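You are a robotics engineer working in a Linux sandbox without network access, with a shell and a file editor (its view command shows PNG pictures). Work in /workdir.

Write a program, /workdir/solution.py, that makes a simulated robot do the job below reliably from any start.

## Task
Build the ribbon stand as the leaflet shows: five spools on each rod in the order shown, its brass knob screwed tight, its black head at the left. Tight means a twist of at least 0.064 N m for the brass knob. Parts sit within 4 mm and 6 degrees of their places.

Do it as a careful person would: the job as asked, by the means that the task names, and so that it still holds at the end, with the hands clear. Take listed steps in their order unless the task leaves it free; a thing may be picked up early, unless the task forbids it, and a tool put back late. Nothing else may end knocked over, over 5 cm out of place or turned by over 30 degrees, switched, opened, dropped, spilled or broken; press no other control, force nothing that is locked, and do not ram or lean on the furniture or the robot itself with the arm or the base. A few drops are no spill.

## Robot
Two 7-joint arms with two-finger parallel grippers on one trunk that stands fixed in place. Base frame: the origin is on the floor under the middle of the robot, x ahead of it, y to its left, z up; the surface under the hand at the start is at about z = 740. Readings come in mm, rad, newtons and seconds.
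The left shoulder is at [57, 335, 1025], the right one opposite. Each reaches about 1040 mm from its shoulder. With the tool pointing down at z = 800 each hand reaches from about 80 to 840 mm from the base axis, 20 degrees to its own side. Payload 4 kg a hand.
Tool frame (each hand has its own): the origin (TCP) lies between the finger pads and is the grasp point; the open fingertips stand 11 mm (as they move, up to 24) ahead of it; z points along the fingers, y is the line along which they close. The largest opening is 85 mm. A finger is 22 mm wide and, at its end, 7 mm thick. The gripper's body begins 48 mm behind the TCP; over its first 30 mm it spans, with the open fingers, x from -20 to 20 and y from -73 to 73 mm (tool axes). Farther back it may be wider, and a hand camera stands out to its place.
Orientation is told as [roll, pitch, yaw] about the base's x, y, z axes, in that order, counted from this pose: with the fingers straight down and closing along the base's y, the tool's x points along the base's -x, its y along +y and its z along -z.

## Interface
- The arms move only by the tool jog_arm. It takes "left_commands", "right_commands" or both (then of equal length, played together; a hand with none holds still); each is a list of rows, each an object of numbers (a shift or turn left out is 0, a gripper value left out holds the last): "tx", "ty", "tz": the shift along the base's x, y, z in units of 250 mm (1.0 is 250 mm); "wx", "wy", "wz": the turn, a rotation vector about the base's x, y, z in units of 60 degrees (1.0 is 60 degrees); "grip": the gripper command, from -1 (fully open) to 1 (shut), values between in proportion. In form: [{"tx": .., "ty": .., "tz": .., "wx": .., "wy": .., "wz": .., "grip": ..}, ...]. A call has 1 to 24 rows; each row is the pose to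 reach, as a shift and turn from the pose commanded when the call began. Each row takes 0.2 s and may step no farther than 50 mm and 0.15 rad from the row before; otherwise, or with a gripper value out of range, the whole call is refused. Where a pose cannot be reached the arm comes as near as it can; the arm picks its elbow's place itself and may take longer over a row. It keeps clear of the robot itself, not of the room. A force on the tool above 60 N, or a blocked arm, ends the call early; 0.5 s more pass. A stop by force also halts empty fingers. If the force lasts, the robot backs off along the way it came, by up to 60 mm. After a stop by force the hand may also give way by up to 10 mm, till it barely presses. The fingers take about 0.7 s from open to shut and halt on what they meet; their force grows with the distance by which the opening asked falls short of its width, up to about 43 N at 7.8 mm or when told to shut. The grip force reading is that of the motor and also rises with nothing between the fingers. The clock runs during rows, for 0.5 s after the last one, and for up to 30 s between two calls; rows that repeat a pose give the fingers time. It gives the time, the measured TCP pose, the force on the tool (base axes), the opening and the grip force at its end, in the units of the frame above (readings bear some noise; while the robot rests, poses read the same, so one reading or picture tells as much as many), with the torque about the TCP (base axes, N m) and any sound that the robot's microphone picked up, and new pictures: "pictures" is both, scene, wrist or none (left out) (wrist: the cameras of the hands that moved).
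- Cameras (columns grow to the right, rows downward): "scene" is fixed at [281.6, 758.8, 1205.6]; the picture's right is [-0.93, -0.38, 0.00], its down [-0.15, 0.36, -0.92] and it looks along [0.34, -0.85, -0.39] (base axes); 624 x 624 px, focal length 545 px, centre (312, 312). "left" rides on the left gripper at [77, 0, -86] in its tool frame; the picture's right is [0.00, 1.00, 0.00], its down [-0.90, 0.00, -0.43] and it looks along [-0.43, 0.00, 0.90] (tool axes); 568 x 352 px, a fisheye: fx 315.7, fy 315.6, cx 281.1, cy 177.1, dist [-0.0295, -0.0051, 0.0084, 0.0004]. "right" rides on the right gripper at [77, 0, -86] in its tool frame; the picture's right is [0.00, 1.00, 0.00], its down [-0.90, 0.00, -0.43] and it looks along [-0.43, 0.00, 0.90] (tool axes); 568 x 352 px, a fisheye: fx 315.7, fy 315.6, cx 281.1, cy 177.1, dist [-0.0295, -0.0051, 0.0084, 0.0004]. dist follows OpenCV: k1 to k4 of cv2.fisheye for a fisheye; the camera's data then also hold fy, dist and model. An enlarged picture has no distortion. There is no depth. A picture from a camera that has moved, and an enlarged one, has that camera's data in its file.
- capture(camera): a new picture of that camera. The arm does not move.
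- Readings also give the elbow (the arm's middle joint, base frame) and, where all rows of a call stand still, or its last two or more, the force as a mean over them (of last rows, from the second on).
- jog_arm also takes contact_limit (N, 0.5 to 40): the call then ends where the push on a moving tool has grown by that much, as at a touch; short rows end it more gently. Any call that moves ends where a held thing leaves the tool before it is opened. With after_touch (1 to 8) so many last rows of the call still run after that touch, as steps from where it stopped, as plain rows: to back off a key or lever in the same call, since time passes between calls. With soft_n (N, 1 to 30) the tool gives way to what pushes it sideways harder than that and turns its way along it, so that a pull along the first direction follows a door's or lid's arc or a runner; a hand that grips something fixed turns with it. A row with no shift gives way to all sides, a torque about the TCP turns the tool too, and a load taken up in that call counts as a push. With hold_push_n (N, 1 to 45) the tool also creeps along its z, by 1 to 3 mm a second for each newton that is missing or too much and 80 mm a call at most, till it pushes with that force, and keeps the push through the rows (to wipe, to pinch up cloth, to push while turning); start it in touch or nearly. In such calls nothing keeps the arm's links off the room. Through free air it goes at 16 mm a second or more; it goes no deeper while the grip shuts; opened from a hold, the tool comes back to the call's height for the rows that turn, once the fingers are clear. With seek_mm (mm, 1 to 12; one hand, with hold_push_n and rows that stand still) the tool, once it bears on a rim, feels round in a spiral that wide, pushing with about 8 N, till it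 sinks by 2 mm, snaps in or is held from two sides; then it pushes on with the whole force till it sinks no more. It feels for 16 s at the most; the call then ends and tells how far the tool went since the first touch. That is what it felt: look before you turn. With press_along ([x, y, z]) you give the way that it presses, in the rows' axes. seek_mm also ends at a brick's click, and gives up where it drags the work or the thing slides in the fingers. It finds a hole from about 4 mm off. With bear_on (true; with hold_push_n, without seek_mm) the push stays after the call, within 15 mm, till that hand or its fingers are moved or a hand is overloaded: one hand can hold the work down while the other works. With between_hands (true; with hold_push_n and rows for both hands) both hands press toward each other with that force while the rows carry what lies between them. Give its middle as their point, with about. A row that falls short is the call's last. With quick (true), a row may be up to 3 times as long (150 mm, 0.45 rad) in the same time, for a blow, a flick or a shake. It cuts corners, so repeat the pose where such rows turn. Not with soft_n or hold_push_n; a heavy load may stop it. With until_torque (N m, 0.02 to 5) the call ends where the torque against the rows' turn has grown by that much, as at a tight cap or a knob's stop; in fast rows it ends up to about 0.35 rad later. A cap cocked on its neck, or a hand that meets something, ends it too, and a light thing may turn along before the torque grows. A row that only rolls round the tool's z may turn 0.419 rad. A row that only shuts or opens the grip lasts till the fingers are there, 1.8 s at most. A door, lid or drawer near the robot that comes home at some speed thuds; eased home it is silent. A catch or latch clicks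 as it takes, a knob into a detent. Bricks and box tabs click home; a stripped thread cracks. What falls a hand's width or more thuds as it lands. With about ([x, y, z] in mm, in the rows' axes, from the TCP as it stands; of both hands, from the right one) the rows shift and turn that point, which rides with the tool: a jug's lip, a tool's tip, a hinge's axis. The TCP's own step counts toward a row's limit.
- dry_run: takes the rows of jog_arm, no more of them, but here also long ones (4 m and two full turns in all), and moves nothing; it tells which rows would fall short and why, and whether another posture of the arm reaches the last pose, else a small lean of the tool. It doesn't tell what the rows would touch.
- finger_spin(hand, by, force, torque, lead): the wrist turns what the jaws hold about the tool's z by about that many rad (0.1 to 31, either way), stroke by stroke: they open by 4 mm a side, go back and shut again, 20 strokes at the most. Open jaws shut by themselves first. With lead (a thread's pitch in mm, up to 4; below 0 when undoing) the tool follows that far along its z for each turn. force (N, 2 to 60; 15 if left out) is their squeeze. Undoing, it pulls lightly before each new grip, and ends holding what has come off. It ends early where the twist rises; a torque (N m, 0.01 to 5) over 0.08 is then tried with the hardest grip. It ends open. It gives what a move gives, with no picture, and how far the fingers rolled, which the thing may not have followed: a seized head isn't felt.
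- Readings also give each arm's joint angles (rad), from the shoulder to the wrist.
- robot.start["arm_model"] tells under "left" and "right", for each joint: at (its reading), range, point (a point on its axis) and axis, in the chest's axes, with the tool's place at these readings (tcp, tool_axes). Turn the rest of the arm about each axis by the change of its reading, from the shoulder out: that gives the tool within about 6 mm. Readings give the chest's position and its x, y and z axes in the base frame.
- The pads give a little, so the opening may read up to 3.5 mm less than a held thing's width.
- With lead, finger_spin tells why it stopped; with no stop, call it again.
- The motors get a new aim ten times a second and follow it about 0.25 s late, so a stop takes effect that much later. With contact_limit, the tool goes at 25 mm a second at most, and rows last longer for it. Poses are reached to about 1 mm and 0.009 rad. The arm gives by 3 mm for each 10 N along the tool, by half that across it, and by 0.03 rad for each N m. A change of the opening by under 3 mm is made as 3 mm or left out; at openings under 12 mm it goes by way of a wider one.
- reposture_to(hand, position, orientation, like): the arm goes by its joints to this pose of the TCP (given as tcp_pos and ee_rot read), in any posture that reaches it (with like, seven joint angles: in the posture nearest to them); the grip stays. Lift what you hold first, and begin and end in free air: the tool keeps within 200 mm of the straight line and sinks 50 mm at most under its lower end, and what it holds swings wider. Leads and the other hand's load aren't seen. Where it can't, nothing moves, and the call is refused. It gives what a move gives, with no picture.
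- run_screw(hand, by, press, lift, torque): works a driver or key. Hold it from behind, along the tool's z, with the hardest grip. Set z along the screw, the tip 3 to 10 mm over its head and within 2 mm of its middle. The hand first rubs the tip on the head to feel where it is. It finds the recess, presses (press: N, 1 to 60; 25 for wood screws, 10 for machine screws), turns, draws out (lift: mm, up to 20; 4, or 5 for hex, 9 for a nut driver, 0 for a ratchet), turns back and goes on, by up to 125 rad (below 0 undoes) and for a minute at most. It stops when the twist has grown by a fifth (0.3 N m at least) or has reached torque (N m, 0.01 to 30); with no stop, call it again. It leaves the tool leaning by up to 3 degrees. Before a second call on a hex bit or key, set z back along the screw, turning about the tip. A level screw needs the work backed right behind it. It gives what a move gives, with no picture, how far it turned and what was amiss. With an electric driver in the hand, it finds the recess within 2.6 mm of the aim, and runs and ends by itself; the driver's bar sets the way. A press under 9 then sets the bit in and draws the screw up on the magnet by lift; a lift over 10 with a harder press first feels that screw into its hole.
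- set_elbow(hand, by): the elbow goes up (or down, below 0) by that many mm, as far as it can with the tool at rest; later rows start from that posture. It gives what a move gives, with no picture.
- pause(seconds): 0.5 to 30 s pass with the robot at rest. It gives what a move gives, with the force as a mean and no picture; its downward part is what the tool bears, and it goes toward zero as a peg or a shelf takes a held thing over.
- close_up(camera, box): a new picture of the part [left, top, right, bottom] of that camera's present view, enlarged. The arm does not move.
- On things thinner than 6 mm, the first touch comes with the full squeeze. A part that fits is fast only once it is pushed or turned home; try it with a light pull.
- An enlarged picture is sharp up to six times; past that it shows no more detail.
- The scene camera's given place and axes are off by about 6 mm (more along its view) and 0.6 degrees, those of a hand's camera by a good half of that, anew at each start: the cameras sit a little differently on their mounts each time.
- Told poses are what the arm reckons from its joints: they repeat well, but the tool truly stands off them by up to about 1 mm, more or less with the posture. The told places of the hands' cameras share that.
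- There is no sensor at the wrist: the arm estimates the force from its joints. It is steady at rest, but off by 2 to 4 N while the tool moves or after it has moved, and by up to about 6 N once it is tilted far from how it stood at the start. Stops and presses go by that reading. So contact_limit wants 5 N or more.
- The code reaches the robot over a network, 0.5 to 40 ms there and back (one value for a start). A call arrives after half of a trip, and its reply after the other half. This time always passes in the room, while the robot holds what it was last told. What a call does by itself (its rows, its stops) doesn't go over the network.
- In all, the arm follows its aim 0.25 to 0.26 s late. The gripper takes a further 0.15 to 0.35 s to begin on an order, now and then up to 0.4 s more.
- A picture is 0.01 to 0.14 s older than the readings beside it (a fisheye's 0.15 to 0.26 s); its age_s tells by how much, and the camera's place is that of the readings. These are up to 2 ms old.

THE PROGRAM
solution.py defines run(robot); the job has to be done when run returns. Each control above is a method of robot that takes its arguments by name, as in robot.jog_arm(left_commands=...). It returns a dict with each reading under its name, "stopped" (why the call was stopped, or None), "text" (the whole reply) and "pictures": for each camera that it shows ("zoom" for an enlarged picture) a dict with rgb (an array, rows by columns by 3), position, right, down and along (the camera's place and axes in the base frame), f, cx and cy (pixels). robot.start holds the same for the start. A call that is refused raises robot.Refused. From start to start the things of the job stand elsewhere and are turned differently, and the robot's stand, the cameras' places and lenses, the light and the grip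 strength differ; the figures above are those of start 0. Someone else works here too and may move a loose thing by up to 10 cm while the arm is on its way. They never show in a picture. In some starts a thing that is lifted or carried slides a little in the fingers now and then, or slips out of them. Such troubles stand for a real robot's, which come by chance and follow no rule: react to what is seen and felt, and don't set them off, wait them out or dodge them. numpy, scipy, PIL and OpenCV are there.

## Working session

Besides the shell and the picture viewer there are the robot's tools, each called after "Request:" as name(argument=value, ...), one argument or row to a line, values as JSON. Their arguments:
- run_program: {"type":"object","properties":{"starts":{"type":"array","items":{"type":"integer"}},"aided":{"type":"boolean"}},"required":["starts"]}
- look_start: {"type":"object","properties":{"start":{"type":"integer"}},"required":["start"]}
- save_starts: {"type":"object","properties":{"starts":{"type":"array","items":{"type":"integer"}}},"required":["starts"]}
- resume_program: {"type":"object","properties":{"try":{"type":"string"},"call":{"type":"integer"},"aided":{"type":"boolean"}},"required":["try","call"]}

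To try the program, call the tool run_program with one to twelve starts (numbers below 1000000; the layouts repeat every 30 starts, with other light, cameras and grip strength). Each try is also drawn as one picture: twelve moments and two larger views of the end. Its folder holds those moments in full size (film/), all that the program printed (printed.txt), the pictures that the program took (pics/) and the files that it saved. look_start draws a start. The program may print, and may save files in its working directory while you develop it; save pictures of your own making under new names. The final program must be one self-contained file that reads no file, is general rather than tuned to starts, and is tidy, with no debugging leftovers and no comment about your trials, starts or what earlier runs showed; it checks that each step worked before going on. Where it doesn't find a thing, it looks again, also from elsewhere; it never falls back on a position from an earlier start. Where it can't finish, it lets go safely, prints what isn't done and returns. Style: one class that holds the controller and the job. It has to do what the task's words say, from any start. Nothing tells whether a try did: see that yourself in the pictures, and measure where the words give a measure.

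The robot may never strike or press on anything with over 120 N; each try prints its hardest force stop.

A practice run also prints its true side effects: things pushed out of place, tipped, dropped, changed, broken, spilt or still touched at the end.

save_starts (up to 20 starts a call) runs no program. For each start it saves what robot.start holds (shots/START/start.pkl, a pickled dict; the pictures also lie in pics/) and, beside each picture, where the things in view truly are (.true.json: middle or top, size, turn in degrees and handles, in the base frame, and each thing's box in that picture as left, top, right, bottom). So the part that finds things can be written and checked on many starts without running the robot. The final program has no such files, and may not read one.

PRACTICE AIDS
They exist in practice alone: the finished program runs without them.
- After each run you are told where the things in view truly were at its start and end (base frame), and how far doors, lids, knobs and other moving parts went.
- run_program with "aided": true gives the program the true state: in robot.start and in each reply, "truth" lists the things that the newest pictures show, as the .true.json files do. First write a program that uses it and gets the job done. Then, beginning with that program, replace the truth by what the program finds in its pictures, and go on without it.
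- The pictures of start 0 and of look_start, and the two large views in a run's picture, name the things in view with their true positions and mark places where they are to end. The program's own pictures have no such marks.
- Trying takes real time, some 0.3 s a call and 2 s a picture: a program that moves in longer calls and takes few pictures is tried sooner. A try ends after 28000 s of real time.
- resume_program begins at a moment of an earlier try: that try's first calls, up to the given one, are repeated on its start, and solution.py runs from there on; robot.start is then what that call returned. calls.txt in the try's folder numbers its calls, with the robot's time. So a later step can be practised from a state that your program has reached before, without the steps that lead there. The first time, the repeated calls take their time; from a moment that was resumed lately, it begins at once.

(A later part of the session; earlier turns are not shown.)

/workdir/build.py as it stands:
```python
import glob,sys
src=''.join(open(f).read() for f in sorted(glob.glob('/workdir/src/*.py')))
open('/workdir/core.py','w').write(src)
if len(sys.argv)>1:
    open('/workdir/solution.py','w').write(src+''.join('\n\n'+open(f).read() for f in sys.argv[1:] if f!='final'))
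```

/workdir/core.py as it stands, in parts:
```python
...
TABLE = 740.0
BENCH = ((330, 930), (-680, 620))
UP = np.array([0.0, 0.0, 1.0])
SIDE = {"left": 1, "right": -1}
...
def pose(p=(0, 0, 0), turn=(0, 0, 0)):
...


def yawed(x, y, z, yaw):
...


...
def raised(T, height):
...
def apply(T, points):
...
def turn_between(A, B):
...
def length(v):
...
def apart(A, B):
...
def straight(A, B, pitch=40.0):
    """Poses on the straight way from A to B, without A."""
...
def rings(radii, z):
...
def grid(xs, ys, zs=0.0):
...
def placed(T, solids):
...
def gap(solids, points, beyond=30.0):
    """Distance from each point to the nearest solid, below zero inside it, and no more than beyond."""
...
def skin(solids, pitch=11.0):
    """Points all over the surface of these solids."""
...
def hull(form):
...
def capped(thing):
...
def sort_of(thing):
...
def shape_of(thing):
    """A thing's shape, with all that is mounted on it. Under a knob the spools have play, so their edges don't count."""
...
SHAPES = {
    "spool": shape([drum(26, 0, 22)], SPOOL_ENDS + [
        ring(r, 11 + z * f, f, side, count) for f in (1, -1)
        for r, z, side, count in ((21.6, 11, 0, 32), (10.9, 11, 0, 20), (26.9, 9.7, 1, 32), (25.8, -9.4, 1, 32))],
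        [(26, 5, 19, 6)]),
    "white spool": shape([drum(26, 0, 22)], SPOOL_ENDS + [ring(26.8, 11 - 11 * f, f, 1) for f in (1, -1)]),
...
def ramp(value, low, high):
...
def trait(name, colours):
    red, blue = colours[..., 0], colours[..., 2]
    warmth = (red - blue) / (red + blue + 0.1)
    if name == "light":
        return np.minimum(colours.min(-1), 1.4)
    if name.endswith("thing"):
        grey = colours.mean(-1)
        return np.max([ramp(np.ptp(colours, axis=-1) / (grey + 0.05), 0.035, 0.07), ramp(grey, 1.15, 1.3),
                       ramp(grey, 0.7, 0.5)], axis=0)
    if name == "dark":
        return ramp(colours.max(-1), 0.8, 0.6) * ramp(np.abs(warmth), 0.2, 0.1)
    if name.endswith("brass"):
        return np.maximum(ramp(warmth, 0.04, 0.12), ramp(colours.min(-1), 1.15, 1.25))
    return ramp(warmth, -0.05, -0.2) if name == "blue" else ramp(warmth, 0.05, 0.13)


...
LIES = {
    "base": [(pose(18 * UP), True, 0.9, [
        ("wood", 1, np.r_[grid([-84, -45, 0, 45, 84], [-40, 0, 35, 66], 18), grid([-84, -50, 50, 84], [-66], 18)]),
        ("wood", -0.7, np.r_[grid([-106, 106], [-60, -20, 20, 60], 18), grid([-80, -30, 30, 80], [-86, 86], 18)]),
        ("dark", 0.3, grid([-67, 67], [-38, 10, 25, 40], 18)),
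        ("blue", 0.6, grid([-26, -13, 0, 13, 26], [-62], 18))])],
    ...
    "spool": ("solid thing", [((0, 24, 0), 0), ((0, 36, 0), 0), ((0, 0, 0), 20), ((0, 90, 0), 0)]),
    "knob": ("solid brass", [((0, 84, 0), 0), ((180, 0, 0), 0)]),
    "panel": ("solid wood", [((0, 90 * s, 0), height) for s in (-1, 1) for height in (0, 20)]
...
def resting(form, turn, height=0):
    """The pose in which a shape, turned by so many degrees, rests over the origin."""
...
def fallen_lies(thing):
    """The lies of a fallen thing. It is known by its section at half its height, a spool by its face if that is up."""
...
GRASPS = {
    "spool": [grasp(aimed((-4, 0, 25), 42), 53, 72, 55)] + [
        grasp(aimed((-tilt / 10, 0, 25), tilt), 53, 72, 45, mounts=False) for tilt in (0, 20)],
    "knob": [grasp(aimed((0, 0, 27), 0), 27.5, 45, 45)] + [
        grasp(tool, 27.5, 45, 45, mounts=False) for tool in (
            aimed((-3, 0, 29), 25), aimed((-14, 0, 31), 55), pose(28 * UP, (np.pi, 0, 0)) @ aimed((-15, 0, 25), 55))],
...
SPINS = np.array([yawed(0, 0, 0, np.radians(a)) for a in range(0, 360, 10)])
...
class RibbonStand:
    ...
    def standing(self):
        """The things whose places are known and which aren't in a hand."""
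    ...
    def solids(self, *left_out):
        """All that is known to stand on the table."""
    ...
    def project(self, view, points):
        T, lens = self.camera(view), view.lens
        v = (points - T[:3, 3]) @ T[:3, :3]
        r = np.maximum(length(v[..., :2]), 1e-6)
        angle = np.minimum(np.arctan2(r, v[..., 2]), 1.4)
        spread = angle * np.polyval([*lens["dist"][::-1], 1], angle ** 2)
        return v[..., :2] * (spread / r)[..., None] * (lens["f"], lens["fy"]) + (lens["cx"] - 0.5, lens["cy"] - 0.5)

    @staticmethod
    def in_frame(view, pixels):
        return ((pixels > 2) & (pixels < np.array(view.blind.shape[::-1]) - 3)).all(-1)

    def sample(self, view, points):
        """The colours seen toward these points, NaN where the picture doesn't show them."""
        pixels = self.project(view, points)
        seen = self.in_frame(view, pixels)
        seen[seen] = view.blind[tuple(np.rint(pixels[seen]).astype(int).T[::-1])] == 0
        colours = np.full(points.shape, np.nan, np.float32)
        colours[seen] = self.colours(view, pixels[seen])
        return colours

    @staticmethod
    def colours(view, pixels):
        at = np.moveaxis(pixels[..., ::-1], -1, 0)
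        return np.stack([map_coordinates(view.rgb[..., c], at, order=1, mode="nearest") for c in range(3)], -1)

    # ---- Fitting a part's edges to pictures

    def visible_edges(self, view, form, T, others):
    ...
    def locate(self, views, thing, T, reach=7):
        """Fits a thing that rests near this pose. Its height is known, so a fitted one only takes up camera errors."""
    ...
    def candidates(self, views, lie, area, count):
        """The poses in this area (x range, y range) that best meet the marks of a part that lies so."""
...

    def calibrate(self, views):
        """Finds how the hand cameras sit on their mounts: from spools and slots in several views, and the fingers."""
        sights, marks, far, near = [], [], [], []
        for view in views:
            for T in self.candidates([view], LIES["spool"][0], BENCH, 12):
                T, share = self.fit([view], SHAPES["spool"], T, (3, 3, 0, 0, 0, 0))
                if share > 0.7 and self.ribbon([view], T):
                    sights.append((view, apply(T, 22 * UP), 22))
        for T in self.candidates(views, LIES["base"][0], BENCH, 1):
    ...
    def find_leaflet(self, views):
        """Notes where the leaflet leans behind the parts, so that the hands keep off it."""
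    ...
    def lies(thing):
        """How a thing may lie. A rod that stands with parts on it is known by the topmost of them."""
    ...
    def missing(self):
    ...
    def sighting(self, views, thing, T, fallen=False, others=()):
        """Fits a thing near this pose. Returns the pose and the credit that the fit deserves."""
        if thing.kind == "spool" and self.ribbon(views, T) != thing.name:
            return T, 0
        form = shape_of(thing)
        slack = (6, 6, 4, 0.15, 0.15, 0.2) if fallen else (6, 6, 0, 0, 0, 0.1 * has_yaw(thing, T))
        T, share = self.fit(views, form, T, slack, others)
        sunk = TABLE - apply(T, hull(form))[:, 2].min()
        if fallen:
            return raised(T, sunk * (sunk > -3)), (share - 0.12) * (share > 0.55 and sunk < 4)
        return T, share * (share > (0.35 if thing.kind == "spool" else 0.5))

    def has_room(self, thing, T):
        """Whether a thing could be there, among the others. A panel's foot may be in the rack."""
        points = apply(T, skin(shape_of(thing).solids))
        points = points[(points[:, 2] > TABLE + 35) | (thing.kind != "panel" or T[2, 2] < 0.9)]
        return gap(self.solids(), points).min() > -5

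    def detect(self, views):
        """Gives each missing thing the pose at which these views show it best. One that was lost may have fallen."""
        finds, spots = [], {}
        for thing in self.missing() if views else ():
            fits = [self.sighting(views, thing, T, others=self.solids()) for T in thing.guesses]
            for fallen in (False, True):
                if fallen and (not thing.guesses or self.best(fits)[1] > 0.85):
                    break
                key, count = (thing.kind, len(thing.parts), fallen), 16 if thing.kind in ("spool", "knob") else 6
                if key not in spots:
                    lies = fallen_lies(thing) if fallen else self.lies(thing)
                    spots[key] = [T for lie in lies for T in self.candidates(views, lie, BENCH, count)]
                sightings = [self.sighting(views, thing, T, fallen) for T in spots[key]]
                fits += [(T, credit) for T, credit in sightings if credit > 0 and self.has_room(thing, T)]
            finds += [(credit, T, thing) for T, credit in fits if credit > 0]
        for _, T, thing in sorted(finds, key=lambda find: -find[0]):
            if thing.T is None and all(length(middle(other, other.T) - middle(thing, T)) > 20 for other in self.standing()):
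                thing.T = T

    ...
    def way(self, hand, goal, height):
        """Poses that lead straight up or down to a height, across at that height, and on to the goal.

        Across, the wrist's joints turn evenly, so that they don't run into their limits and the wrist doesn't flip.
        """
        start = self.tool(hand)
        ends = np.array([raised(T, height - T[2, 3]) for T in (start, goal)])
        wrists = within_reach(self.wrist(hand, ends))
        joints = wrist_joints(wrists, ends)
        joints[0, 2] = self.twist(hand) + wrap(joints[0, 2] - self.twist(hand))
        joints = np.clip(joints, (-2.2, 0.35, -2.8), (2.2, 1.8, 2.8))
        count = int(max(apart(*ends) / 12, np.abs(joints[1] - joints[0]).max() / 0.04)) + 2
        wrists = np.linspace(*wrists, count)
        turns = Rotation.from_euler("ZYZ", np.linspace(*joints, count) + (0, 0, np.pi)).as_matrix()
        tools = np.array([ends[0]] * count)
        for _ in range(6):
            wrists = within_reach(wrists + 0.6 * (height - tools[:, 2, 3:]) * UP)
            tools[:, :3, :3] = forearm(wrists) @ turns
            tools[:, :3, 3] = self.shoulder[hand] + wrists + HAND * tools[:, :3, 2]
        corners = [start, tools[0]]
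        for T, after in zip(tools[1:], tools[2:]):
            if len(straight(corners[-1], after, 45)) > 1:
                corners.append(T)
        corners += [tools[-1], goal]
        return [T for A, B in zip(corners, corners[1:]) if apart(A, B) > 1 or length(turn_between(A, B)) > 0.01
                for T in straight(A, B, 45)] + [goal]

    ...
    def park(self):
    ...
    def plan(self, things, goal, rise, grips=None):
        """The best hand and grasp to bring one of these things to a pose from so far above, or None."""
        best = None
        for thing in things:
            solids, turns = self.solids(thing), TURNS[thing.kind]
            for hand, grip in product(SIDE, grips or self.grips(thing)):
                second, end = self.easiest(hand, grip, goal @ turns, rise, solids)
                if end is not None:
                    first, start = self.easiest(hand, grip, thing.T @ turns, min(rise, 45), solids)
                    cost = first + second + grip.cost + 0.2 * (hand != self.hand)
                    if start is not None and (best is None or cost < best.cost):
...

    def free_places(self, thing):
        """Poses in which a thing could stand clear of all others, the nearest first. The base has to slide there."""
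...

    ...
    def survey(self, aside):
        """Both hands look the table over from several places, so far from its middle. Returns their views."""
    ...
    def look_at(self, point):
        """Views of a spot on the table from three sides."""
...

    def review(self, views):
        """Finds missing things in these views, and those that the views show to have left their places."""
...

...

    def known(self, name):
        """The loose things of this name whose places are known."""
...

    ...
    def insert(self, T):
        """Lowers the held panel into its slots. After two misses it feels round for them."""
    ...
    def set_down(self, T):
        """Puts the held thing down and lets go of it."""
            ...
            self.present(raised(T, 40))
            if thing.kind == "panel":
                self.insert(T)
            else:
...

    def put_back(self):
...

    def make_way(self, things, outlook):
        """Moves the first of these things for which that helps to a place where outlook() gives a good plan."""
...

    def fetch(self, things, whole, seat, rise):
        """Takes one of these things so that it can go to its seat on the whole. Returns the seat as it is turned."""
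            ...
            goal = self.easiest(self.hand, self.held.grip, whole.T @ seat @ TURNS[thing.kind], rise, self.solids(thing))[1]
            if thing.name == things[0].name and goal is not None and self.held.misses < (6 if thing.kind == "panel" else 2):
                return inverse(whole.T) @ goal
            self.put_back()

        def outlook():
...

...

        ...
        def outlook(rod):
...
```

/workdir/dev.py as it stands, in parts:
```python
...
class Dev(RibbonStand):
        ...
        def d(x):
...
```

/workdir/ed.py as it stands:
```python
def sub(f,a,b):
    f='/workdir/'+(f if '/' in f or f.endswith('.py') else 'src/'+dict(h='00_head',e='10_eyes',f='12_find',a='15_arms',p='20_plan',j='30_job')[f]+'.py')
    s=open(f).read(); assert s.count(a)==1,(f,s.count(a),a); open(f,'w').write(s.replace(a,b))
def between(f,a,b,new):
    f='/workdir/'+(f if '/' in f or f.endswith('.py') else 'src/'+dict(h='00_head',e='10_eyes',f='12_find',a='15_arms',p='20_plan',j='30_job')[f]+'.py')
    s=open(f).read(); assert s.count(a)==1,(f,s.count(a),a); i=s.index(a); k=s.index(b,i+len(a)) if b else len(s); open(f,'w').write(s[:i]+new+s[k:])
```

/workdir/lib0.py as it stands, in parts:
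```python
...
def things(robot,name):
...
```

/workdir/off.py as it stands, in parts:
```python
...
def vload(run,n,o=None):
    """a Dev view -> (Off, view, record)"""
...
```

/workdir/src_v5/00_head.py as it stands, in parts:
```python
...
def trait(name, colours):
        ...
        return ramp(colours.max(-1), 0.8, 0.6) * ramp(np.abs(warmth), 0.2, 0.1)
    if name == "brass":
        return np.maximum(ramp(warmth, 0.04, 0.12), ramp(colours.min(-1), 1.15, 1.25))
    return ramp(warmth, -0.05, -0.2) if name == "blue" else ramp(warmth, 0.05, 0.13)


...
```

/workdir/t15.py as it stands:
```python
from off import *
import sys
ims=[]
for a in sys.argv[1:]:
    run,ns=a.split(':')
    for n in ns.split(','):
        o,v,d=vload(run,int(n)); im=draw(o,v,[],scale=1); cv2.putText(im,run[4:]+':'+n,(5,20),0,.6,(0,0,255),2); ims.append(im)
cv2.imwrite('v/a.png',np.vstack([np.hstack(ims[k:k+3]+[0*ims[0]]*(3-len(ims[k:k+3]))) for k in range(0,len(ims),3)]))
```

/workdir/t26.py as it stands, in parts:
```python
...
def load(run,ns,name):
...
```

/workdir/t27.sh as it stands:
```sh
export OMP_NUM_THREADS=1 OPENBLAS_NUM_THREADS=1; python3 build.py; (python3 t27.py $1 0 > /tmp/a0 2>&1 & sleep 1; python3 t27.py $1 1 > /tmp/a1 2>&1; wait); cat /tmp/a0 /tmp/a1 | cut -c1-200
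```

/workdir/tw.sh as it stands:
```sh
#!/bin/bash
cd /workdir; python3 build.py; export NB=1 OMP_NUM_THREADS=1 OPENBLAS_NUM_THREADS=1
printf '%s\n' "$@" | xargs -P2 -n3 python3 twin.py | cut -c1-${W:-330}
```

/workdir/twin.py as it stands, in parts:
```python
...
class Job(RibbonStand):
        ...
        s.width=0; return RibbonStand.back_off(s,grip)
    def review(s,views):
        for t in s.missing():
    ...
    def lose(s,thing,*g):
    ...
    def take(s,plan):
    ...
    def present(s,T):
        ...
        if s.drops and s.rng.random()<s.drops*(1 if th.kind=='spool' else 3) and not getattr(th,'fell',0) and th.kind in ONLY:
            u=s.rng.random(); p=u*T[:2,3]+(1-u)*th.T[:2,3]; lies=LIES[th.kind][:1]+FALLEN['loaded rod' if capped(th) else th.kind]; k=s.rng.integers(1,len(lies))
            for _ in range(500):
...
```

View /workdir/v/d0.png

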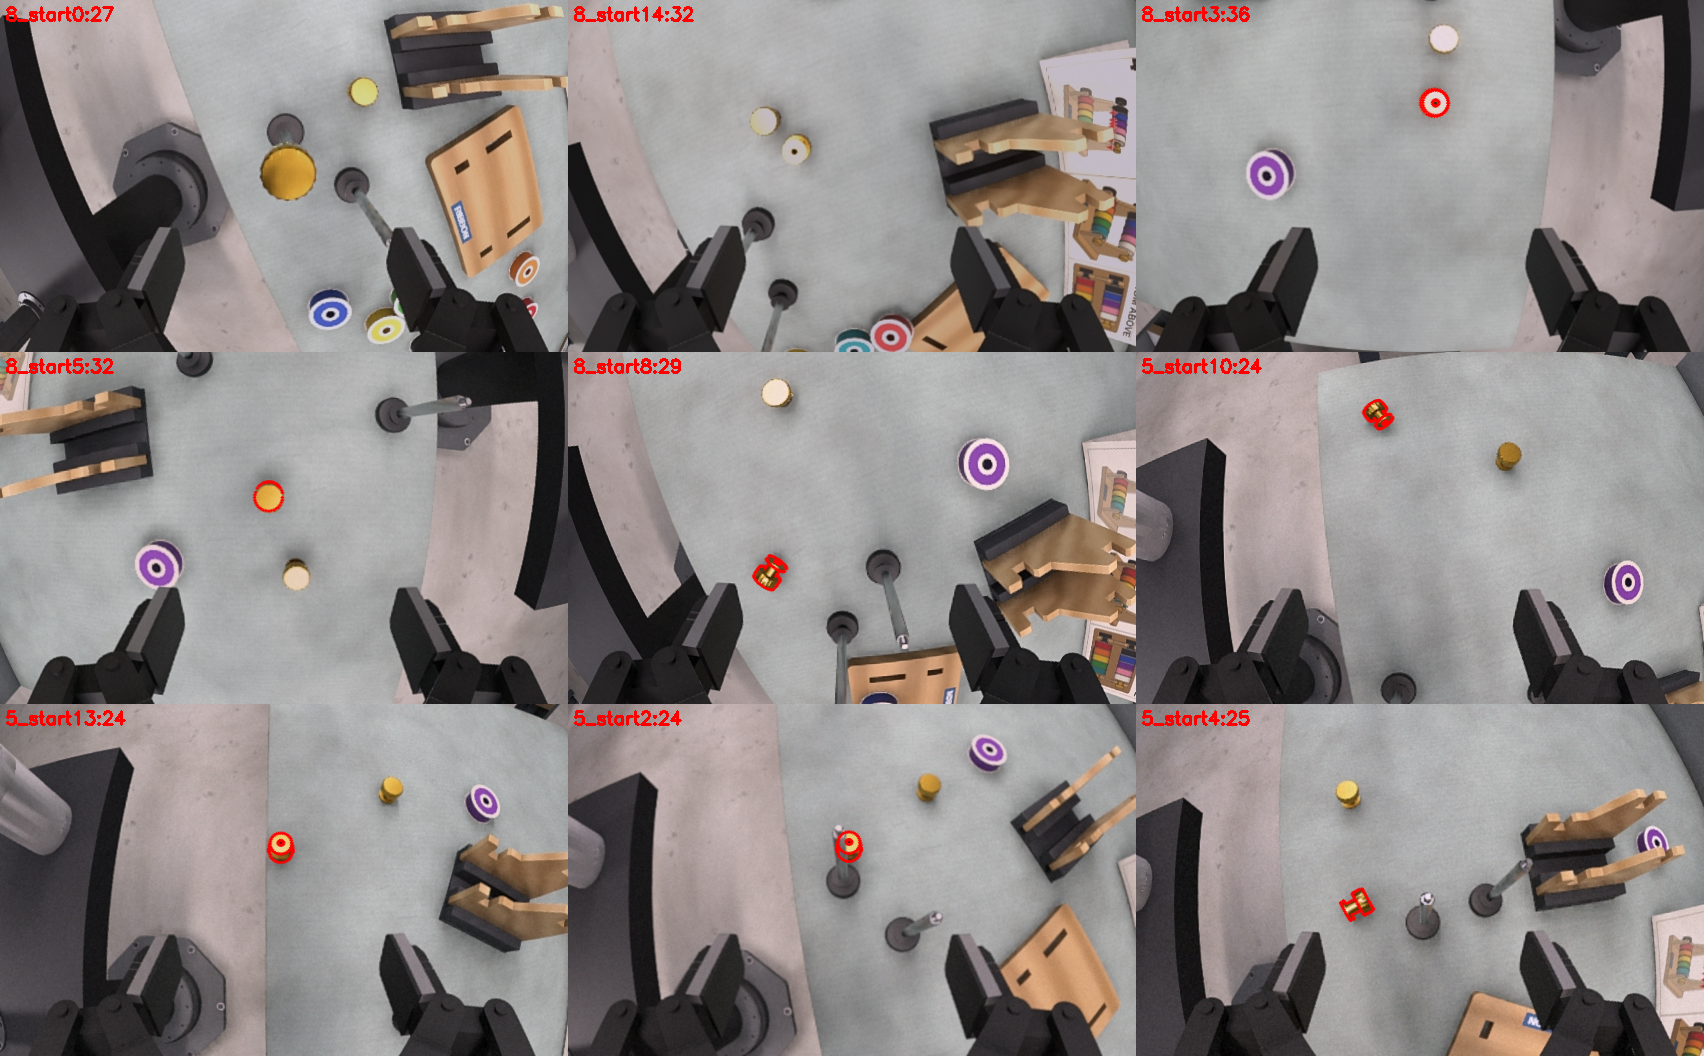

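```bash
cd /workdir && cat > t28.py <<'EOF'
from t26 import *
run,n,name=sys.argv[1].split(':'); ns=[int(x) for x in n.split(',')]
o,V,th,tr=load(run,ns,name); print([(t.name,t.T[:3,3]) for t in o.things if t.kind==th.kind and t.T is not None],tr)
mid=dict(spool=11,knob=14,panel=53.5,rod=76)[th.kind]*UP
for k,lie in enumerate(o.lies(th)+list(fallen_lies(th))):
    r=[]
    for T in o.candidates(V,lie,BENCH,int(sys.argv[2])):
        U,c=o.sighting(V,th,T,k>0); r.append('%s>%.2f%s%s'%(np.round(apply(T,mid))[:2].astype(int),c,np.round(apply(U,mid)).astype(int) if c else '','' if o.has_room(th,U) else 'X'))
    print(k,*r)
EOF
python3 t28.py 028_start14:32,33,34:knob 6; python3 t28.py 028_start19:32,33,34:knob 6; python3 t15.py 028_start14:32,33,34 028_start19:32,33,34
```

```text
[('knob', array([524.28, 350.08, 740.  ]))] {(525, 350, 754): 0}
0 [846 -70]>0.00X [848  24]>0.52[850  19 754]X [434  48]>0.00X [780   4]>0.00X [712 110]>0.00X [408  62]>0.00
1 [432  37]>0.49[428  33 754]X [642  73]>0.00X [429 -11]>0.47[429  -8 754]X [840 214]>0.00X [387   7]>0.00X [549  19]>0.59[552  20 754]X
2 [434  36]>0.00X [550  14]>0.45[554  19 755]X [404  44]>0.00 [648  78]>0.00X [392  -2]>0.50[399   1 755]X [842 210]>0.00X
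[('knob', array([485.66, 299.9 , 740.  ]))] {(486, 300, 754): 0}
0 [432 608]>0.00 [620 618]>0.00 [498 294]>0.81[486 299 754] [590 618]>0.00 [708 -14]>0.00 [556 618]>0.00
1 [480 307]>0.47[479 306 759] [696  70]>0.00X [756  -5]>0.00 [705 -29]>0.00X [834  31]>0.00 [714  40]>0.00
2 [484 308]>0.61[486 300 755] [818  38]>0.00 [742   6]>0.00 [840  28]>0.00 [716  30]>0.00 [ 618 -382]>0.00X
```

View /workdir/v/a.png

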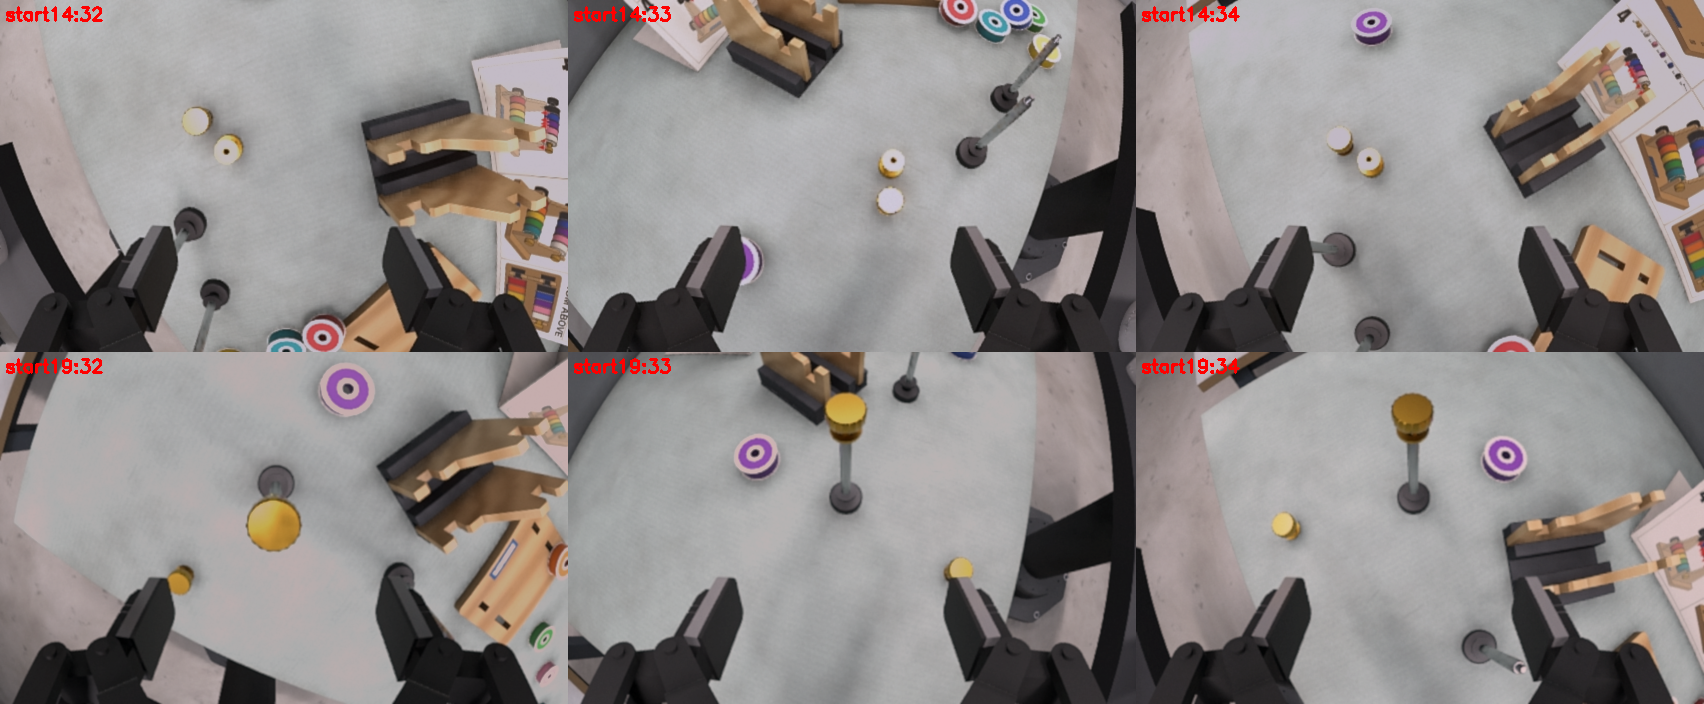

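```bash
cd /workdir && cat > t29.py <<'EOF'
from t26 import *
o,V,th,tr=load('028_start14',[32,33,34],'knob')
for v in V:
    for p in ((524,350),(552,321)):
        c=o.sample(v,rings([6,9],768)+(*p,0)); print(p,np.nanmedian(c,0),[np.nanmean(trait(n,c)).round(2) for n in('brass','thing')])
# all standing knobs in all logged views
import glob
R=[]
for f in sorted(glob.glob('runs/02[5-8]*/v0[0-3]*.pkl'))[::3]:
    run=f.split('/')[1]; o,v,d=vload(run,int(f[-7:-4]))
    for t in d['truth'] or []:
        if 'knob' in t['name'] and t.get('tilt')==0 and t['centre'][2]<756:
            p=np.array(t['centre'])+14*UP
            if gap(o.solids(*[x for x in o.things if x.kind=='knob']),np.linspace(p,v.told[:3,3],60)).min()<10: continue
            c=o.sample(v,rings([3,6],0)+p)
            if np.isfinite(c).all(): R.append((*np.median(c,0),trait('brass',c).mean(),trait('thing',c).mean(),run,f[-7:-4]))
R.sort(key=lambda r:r[3]); print(len(R))
for r in R[:16]: print(np.array(r[:5]),*r[5:])
EOF
python3 t29.py
```

```text
(524, 350) [1.15 1.1  1.05] [np.float32(0.23), np.float32(0.68)]
(552, 321) [0.89 0.8  0.78] [np.float32(0.38), np.float32(0.63)]
(524, 350) [1.2  1.17 1.27] [np.float32(0.22), np.float32(1.0)]
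(552, 321) [0.93 0.91 0.9 ] [np.float32(0.34), np.float32(0.48)]
(524, 350) [1.14 1.09 1.16] [np.float32(0.0), np.float32(0.64)]
(552, 321) [0.99 0.99 0.98] [np.float32(0.01), np.float32(0.24)]
81
[1.22 1.13 1.21 0.   0.99] 026_start9 034
[1.19 1.14 1.22 0.   0.72] 028_start14 006
[1.03 0.99 1.03 0.01 0.58] 026_start9 001
[1.21 1.17 1.27 0.23 1.  ] 028_start14 033
[1.29 1.2  1.28 0.44 0.99] 027_start9 032
[1.18 1.13 0.97 0.55 0.83] 028_start0 001
[1.24 1.22 1.27 0.58 0.75] 028_start11 031
[1.32 1.27 1.23 0.79 0.92] 027_start1 006
[0.81 0.63 0.26 0.88 1.  ] 026_start9 013
[0.75 0.59 0.26 0.88 1.  ] 027_start9 011
[1.43 1.33 1.24 0.88 1.  ] 027_start12 002
[1.28 1.2  1.02 0.89 1.  ] 028_start0 007
[1.4  1.22 1.08 0.91 1.  ] 026_start13 007
[1.47 1.29 1.09 0.98 1.  ] 027_start13 007
[1.27 1.11 0.93 0.99 1.  ] 028_start19 002
[1.38 1.3  1.28 0.99 1.  ] 025_start13 002
```

```bash
cd /workdir && cat > /tmp/e.py <<'EOF'
from ed import *
sub('h','''    if name.endswith("brass"):
        return np.maximum(ramp(warmth, 0.04, 0.12), ramp(colours.min(-1), 1.15, 1.25))''','''    if name == "brass":
        return np.maximum(ramp(warmth, 0.04, 0.12), ramp(red, 1.1, 1.2))''')
sub('h','''"knob": ("solid brass",''','''"knob": ("brass",''')
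sub('f','''        points = apply(T, skin(shape_of(thing).solids))
        points = points[''','''        solids = placed(T, shape_of(thing).solids)
        points = np.r_[skin(solids), [P[:3, 3] for P, _, _ in solids]]
        points = points[''')
sub('f','(share - 0.12)','(share - 0.06)')
EOF
python3 /tmp/e.py;  bash t27.sh knob; cat t1.py
```

```text
8_start0 27 knob {(487, 131, 903): 0} => None 0.56! t 2
8_start14 32 knob {(525, 350, 754): 0} => ([542, 311, 754], 0) 0.87* t 0
8_start3 36 knob {(533, 335, 754): 180} => ([533, 335, 754], 178) 0.83* 0.68 0.55! 0.54! t 1
8_start5 32 knob {(559, 371, 754): 0} => ([588, 288, 754], 0) 0.75* 0.63! 0.57 t 2
8_start8 29 knob {(451, 174, 754): 83} => ([450, 173, 753], 83) 0.82* 0.60! 0.59 0.59 t 2
5_start10 24 knob {(434, 414, 754): 82} => ([434, 415, 754], 82) 0.86* 0.66 0.61 0.60! t 1
5_start13 24 knob {(418, 278, 754): 180} => ([417, 278, 754], 179) 0.89* 0.72! 0.68 0.68! t 1
5_start2 24 knob {(471, 260, 754): 180} => ([472, 260, 754], 180) 0.80* 0.68 0.67! 0.59! t 1
5_start4 25 knob {(451, 375, 754): 0, (445, 236, 754): 90} => ([444, 236, 754], 91) 0.83* 0.72! 0.70! 0.62! t 1
8_start11 33 knob {(600, 369, 754): 90} => ([602, 371, 754], 89) 0.89* 0.87! 0.68! 0.61 t 2
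8_start19 32 knob {(486, 300, 754): 0} => ([768, -201, 753], 83) 0.68* 0.66 0.65! 0.50! t 1
8_start3 40 knob {(533, 335, 754): 180} => ([528, 270, 754], 0) 0.70* 0.61 t 1
8_start6 27 knob {(485, 191, 754): 0} => ([580, 275, 754], 0) 0.82* 0.65! 0.61 t 2
8_start8 33 knob {(451, 174, 754): 83} => ([530, 346, 754], 0) 0.80* 0.54 0.54! t 1
5_start10 27 knob {(434, 414, 754): 82} => ([434, 415, 753], 83) 0.92* 0.87! 0.65 0.59! t 1
5_start13 27 knob {(418, 278, 754): 180} => ([417, 278, 754], 178) 0.89* 0.85! 0.75! 0.72 t 1
5_start2 28 knob {(471, 260, 754): 180} => ([506, 328, 754], 90) 0.81* 0.80! 0.69! 0.67! t 1
from off import *
import sys
for n in [0,1,2,3,4,5,6,8,9,10,13,14]:
    o,V=survey(n); t0=time.time(); o.calibrate(V); t1=time.time(); o.detect(V)
    tru=[(t['name'],)+truthT(t) for t in layout(n)]; out=[]
    for t in o.things:
        if t.T is None: out.append('!!'+t.name); continue
        d=min([(apart(t.T,U),nm,kk,U) for nm,kk,U in tru if kk==t.kind and (kk!='spool' or nm.split()[0]==t.name)]+[(999,)],key=lambda e:e[0])
        out.append('%s%.1f(%.2f)'%(t.name[:2],d[0],o.fit(V,shape_of(t),t.T,(1,1,0,0,0,0))[1]))
    print(n,round(t1-t0,1),round(time.time()-t1,1),' '.join(out))
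```

```bash
cd /workdir && cat > /tmp/e.py <<'EOF'
from ed import *
sub('f','''        sunk = TABLE - apply(T, hull(form))[:, 2].min()
        if fallen:
''','''        if thing.kind == "knob" and T[2, 2] > 0.9 and self.shows_hole(views, raised(T, 28)):
            return T, 0
        if fallen:
            sunk = TABLE - apply(T, hull(form))[:, 2].min()
''')
sub('f','''    def calibrate(self''','''    def shows_hole(self, views, T):
        """Whether most views show a dark spot at this pose's origin, as the underside of a knob has."""
        votes = [(inner.min() < 0.6 * np.median(outer)) - 0.5 for inner, outer in (
            [self.sample(view, apply(T, rings(radii, 0)))[:, 0] for radii in ([0, 1.5], [7])] for view in views)
            if np.isfinite(outer).all()]
        return sum(votes) > 0

    def calibrate(self''')
sub('f','''    def detect(self, views):''','''    def detect(self, views, least=0.0):''')
sub('f','''for T, credit in fits if credit > 0]
''','''for T, credit in fits if credit > least]
''')
between('j','''    def review(self, views):''','''    def known(self''','''    def review(self, views, least):
        """Finds missing things in these views, and those that the views show to have left their places."""
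        self.detect(views, least)
        gone = [thing for thing in self.standing() if self.locate(views, thing, thing.T)[1] < 0.25]
        if gone and not self.held:
            for thing in gone:
                self.lose(thing)
            self.detect(views, least)

    def search(self):
        """Looks for all that is missing round where it was last seen, and then all over the table."""
        views = []
        if self.missing() and self.held and capped(self.held.thing):
            self.put_back()
        for thing in self.missing():
            if thing.T is None and thing.guesses:
                views += self.look_at(thing.guesses[-1][:3, 3])
                self.review(views, 0.72)
        for aside in (220, 400):
            if self.missing():
                self.put_back()
                self.park()
                views += self.survey(aside)
                self.review(views, 0)

''')
sub('twin.py','def review(s,views):','def review(s,views,least):')
sub('t1.py','o.calibrate(V); t1','o.calibrate(V); o.find_leaflet(V); t1')
EOF
python3 /tmp/e.py;  bash t27.sh knob | cut -c1-120;  python3 t1.py
```

```text
8_start0 27 knob {(487, 131, 903): 0} => None 0.56! t 2
8_start14 32 knob {(525, 350, 754): 0} => ([542, 311, 754], 179) 0.86* 0.57! t 2
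8_start3 36 knob {(533, 335, 754): 180} => ([533, 335, 754], 178) 0.83* 0.55! 0.54! t 1
8_start5 32 knob {(559, 371, 754): 0} => ([588, 288, 754], 0) 0.75* 0.63! 0.57 t 2
8_start8 29 knob {(451, 174, 754): 83} => ([450, 173, 753], 83) 0.82* 0.60! 0.59 0.59 t 2
5_start10 24 knob {(434, 414, 754): 82} => ([434, 415, 754], 82) 0.86* 0.66 0.61 0.60! t 1
5_start13 24 knob {(418, 278, 754): 180} => ([417, 278, 754], 179) 0.89* 0.72! 0.68! 0.65! t 1
5_start2 24 knob {(471, 260, 754): 180} => ([472, 260, 754], 180) 0.80* 0.67! 0.59! 0.58! t 2
5_start4 25 knob {(451, 375, 754): 0, (445, 236, 754): 90} => ([444, 236, 754], 91) 0.83* 0.72! 0.70! 0.62! t 1
8_start11 33 knob {(600, 369, 754): 90} => ([602, 371, 754], 89) 0.89* 0.87! 0.61 0.50 t 2
8_start19 32 knob {(486, 300, 754): 0} => ([768, -201, 753], 83) 0.68* 0.66 0.65! 0.50! t 2
8_start3 40 knob {(533, 335, 754): 180} => ([528, 270, 754], 0) 0.70* 0.61 t 2
8_start6 27 knob {(485, 191, 754): 0} => ([580, 275, 754], 0) 0.82* 0.65! 0.61 t 2
8_start8 33 knob {(451, 174, 754): 83} => ([530, 346, 754], 0) 0.80* 0.54 0.54! t 1
5_start10 27 knob {(434, 414, 754): 82} => ([434, 415, 753], 83) 0.92* 0.87! 0.65 0.59! t 1
5_start13 27 knob {(418, 278, 754): 180} => ([417, 278, 754], 178) 0.89* 0.85! 0.75! 0.69! t 1
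5_start2 28 knob {(471, 260, 754): 180} => ([506, 328, 754], 90) 0.81* 0.80! 0.69! 0.67! t 1
0 6.5 10.5 ba0.7(0.89) pa0.4(0.89) ro0.8(0.86) kn0.7(0.86) pa0.9(0.87) ro0.8(0.79) kn53.1(0.80) re0.8(0.80) or0.0(0.90) ye0.3(0.94) gr0.4(0.95) te1.0(0.77) bl0.4(0.92) bl0.5(0.89) pu0.9(0.85) pi0.6(0.94) wh1.2(0.66)
1 7.0 10.6 ba0.4(0.87) pa0.4(0.74) ro0.5(0.95) kn1.0(0.87) pa0.4(0.71) ro0.3(0.82) kn147.5(0.86) re1.1(0.78) or1.3(0.88) ye1.1(0.88) gr1.6(0.92) te0.4(0.77) bl0.8(0.83) bl1.0(0.83) pu0.8(0.88) pi0.6(0.83) wh0.7(0.69)
2 7.3 10.5 ba1.1(0.88) pa0.8(0.81) ro0.5(0.92) kn0.5(0.89) pa0.6(0.81) ro0.5(0.89) kn138.0(0.85) re2.3(0.88) or1.1(0.90) ye1.4(0.91) gr1.5(0.94) te1.8(0.81) bl1.1(0.93) bl1.1(0.75) pu1.0(0.91) pi1.8(0.92) wh3.5(0.90)
3 7.2 10.9 ba0.9(0.88) pa0.6(0.64) ro0.7(0.94) kn121.0(0.82) pa1.1(0.56) ro0.4(0.90) kn0.3(0.57) re0.5(0.76) or0.4(0.90) ye0.4(0.91) gr1.1(0.92) te0.7(0.79) bl1.0(0.95) bl1.2(0.91) pu0.7(0.89) pi0.6(0.90) wh0.8(0.80)
4 7.0 9.8 ba0.8(0.89) pa0.3(0.87) ro0.7(0.93) kn110.9(0.79) pa0.5(0.83) ro0.7(0.92) kn1.1(0.74) re1.0(0.92) or0.9(0.92) ye1.2(0.78) gr0.9(0.93) te1.0(0.98) bl0.7(0.94) bl1.2(0.80) pu0.6(0.73) pi1.0(0.84) wh0.3(0.89)
5 6.6 9.0 ba0.4(0.77) pa0.9(0.68) ro1.2(0.78) kn95.2(0.80) pa1.1(0.67) ro1.7(0.77) kn1.8(0.74) re0.8(0.74) or0.7(0.90) ye1.2(0.91) gr0.3(0.94) te1.5(0.80) bl0.5(0.85) bl0.6(0.79) pu1.8(0.83) pi1.1(0.90) wh2.0(0.89)
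6 6.9 10.1 ba0.3(0.83) pa1.3(0.87) ro0.9(0.81) kn125.7(0.84) pa0.9(0.82) ro0.1(0.72) kn0.4(0.80) re0.3(0.94) or0.2(0.93) ye0.8(0.78) gr0.5(0.91) te0.2(0.94) bl0.7(0.92) bl1.1(0.82) pu0.8(0.85) pi1.6(0.89) wh1.2(0.93)
8 6.1 9.5 ba0.8(0.83) pa1.7(0.67) ro1.6(0.93) kn86.5(0.88) pa0.9(0.62) ro1.3(0.83) kn1.7(0.81) re2.7(0.58) or2.1(0.88) ye1.2(0.91) gr1.2(0.90) te2.3(0.71) bl2.1(0.77) bl1.6(0.94) pu1.5(0.87) pi2.5(0.86) wh2.7(0.70)
9 6.4 8.4 ba0.3(0.80) pa0.9(0.89) ro1.1(0.80) kn1.5(0.77) pa1.0(0.89) ro0.7(0.79) kn103.2(0.73) re1.4(0.68) or1.0(0.92) ye0.5(0.83) gr0.2(0.92) te0.5(0.68) bl0.9(0.94) bl0.2(0.82) pu0.8(0.70) pi0.4(0.88) wh0.6(0.86)
10 5.6 9.4 ba0.5(0.85) pa1.2(0.79) ro0.3(0.85) kn1.2(0.79) pa0.4(0.66) ro0.9(0.85) kn120.5(0.75) re1.4(0.95) or1.3(0.94) ye0.8(0.81) gr1.2(0.93) te1.1(0.74) bl1.0(0.89) bl0.9(0.91) pu0.5(0.91) pi1.1(0.89) wh2.1(0.68)
13 6.1 9.0 ba0.7(0.90) pa0.9(0.88) ro1.1(0.90) kn177.3(0.82) pa0.6(0.79) ro0.5(0.87) kn0.6(0.80) re0.8(0.88) or0.3(0.90) ye0.8(0.83) gr0.9(0.93) te0.9(0.77) bl0.6(0.94) bl0.9(0.93) pu0.7(0.82) pi0.7(0.91) wh0.5(0.37)
14 7.4 9.8 ba0.5(0.89) pa0.8(0.79) ro0.7(0.90) kn115.7(0.87) pa0.2(0.65) ro0.7(0.80) kn0.5(0.84) re1.1(0.96) or0.8(0.95) ye1.2(0.76) gr0.5(0.78) te1.0(0.94) bl1.1(0.93) bl0.6(0.94) pu1.4(0.97) pi1.4(0.92) wh1.8(0.90)
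```

```bash
cd /workdir && cat > /tmp/e.py <<'EOF'
from ed import *
sub('f','(0.35 if thing.kind == "spool" else 0.5)','(0.3 if thing.kind == "spool" else 0.5)')
between('p','''    @staticmethod
    def grips''','''        best = None
        for thing in things:''','''    @staticmethod
    def grips(thing):
        """The grasps that suit a thing as it is now. The base is taken through a free slot or by a panel."""
        if thing.kind != "base":
            return GRASPS[sort_of(thing)]
        panels = [mounted.T for mounted in thing.parts if mounted.kind == "panel"]
        return ([grip for grip in GRASPS["base"] if all(apart(grip.tool, T) > 60 for T in panels)]
                + [SimpleNamespace(**{**vars(grip), "tool": T @ grip.tool})
                   for T in panels for grip in GRASPS["panel"] if grip.mounts])

    def plan(self, things, goal, rise, grips=None):
        """The best hand and grasp to bring one of these things to a pose from so far above, or None."""
''')
sub('p','''product(SIDE, grips or self.grips(thing)):''','''product(SIDE, grips or [grip for grip in self.grips(thing) if grip.mounts]):''')
between('p','''    def free_places(self''',None,'''    def free_places(self, thing, rests):
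        """Poses in which a thing could rest clear of all others, the nearest first. The base has to slide there."""
        sliding, start = thing.kind == "base", thing.T
        solids, outline = self.solids(thing), skin(shape_of(thing).solids)
        if sliding:
            places = [pose((x, y, 0)) @ start @ yawed(0, 0, 0, yaw)
                      for x, y, yaw in grid(np.arange(-150, 91, 30), np.arange(-120, 121, 40), np.arange(-4, 5) * 0.35)]
        else:
            places = [pose(p) @ T for p in grid(np.arange(430, 740, 40), np.arange(-400, 401, 40), TABLE) for T in rests]
        wanted = min(8, gap(solids, apply(start, outline)).min() - 1) if sliding else 28
        for T in sorted(places, key=lambda T: apart(start, T) + 100 * sliding * length(turn_between(start, T))):
            passed = straight(start, T, 15) if sliding else [T]
            if 430 <= T[0, 3] < 740 and gap(solids, apply(np.array(passed), outline)).min() > wanted:
                yield T

    def best_move(self, thing, rests, outlook):
        """The plan that moves a thing to a free place where outlook() gives a good plan, or None."""
        options, start, rise = [], thing.T, 1 if thing is self.base else 40
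        grips = [grip for grip in self.grips(thing) if self.plan([thing], start, rise, [grip])]
        for T in self.free_places(thing, rests) if grips else ():
            move = self.plan([thing], T, rise, grips)
            thing.T = T
            later = move and outlook()
            thing.T = start
            if later:
                options.append((later.cost + 0.5 * move.cost + 0.02 * len(options), move))
            if len(options) == 12:
                break
        return min(options, key=lambda option: option[0])[1] if options else None
''')
between('j','''    def make_way(self''','''    def fetch(self''','''    def shift(self, thing, rests, outlook):
        """Moves a thing to where it rests in one of these ways and the outlook is good. Tells whether it could."""
        move = self.best_move(thing, rests, outlook)
        if move:
            self.take(move)
            self.set_down(move.goal)
        return bool(move)

    def make_way(self, things, outlook):
        """Stands up or moves the first of these things for which that gives the outlook a plan."""
        for thing in things:
            if thing.kind == "knob" and thing.T[2, 2] < -0.5:
                self.shift(thing, SPINS[::3] @ resting(SHAPES["knob"], (0, 90, 0)),
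                           lambda: self.plan([thing], pose((*thing.T[:2, 3], TABLE)), 40, GRASPS["knob"]))
            rests = SPINS[::3] @ pose(16 * UP) if thing.kind == "panel" else SPINS[:1]
            if not self.racked(thing.T) and self.shift(thing, rests, outlook):
                return

    def racked(self, T):
        return T[2, 2] > 0.9 and gap(self.fixtures, T[:3, 3]) < 0

''')
sub('j','''            if thing.kind == "panel":
                self.insert(T)''','''            if self.racked(T):
                self.insert(T)''')
sub('j','''            if thing.name == things[0].name and goal is not None and self.held.misses < (6 if thing.kind == "panel" else 2):
''','''            hopeful = self.held.grip.mounts and self.held.misses < (6 if thing.kind == "panel" else 2)
            if thing.name == things[0].name and goal is not None and hopeful:
''')
sub('a','''        return [T for A, B in zip(corners, corners[1:]) if apart(A, B) > 1 or length(turn_between(A, B)) > 0.01
                for T in straight(A, B, 45)] + [goal]''','''        return [T for A, B in zip(corners, corners[1:]) if apart(A, B) > 1 or length(turn_between(A, B)) > 0.01
                for T in straight(A, B, 30 if B is goal else 45)] + [goal]''')
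sub('twin.py',"""lies=LIES[th.kind][:1]+FALLEN['loaded rod' if capped(th) else th.kind]; k=s.rng.integers(1,len(lies))""","""lies=[l for l in fallen_lies(th) if apply(l[0],hull(shape_of(th)))[:,2].min()<1]; k=s.rng.integers(len(lies))""")
EOF
python3 /tmp/e.py; time ./tw.sh 1/4 15/2 0 7; time D=0.33 ONLY=knob ./tw.sh 0/1 1/1 2/1 3/1 4/1 5/1 6/1 7/1 8/1 9/1 10/1 11/1
```

```text
 7/None llrrrrlllrrlrrll | short 0 elb 20 rep 0 flips 0 q6 27@92 link 80@91 arms 131@66 body 15@83 easel 70@30 clock 728 t14
Stopped, as there is no way to bring the orange to the front rod. Not done: threading the orange spool, threading the yellow spool, threading the green spool, threading the teal spool, starting the knob on the front rod, tightening the knob on the front rod, laying the front rod into its notches, choosing the rear rod, threading
 1/4 lll [42 there is no way to bring the orange to the front rod]  | short 0 elb 19 rep 0 flips 0 q6 43@11 link 150@1 arms 270@1 body 17@41 easel 58@33 clock 197 t103
15/2 llrrrrrlrrrrrrllr | short 0 elb 14 rep 0 flips 0 q6 48@26 link 19@353 arms 225@197 body 11@46 easel 78@227 clock 724 t46
 0/None llrrrrrlrrrlrrlr | short 0 elb 28 rep 0 flips 0 q6 32@16 link 64@366 arms 209@249 body 16@30 easel 100@1 clock 761 t15
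Still running in the background as job /tmp/bash_jobs.1000/db2917cb2999 (pid 8049).
real	2m44.089s
user	2m57.281s
sys	0m0.371s
```

```bash
cd /workdir; cat /tmp/bash_jobs.1000/db2917cb2999/stdout | tail -n +6; cat t23.py
```

```text
import sys
from twin import *
import cv2
class J(Job):
    def make_way(s,things,outlook):
        RibbonStand.make_way(s,things,outlook)
        if not outlook(): s.fail=things; raise KeyError
n,seed=map(int,sys.argv[1].split('/'))
j=J(n,np.random.default_rng([n,seed]))
try: j.build()
except KeyError: pass
print([(t.name,t.T[:3,3].round().tolist()) for t in j.things]); print([(t.name) for t in j.fail])
im=np.full((700,1300,3),255,np.uint8)
for T,h,r in j.solids():
    P=skin([(T,h,r)],4)
    for p in P: cv2.circle(im,(int(650-p[1]),int(1000-p[0])),1,(int(min(255,(p[2]-740)*1.5)),0,0),-1)
for t in j.things: cv2.putText(im,t.name,(int(650-t.T[1,3]),int(1000-t.T[0,3])),0,.5,(0,0,255),1)
cv2.imwrite('v/%s.png'%sys.argv[2],im)
th=j.fail[0]
for h in SIDE:
    for g in j.grips(th):
        tools=th.T@TURNS[th.kind]@g.tool
        st=j.strain(h,tools); rm=[j.room([T],hand_skin(g.opening),j.solids(th)) for T in tools]
        print(h,[(k,round(a,2),round(b)) for k,(a,b) in enumerate(zip(st,rm)) if a<1.1][:36])
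```

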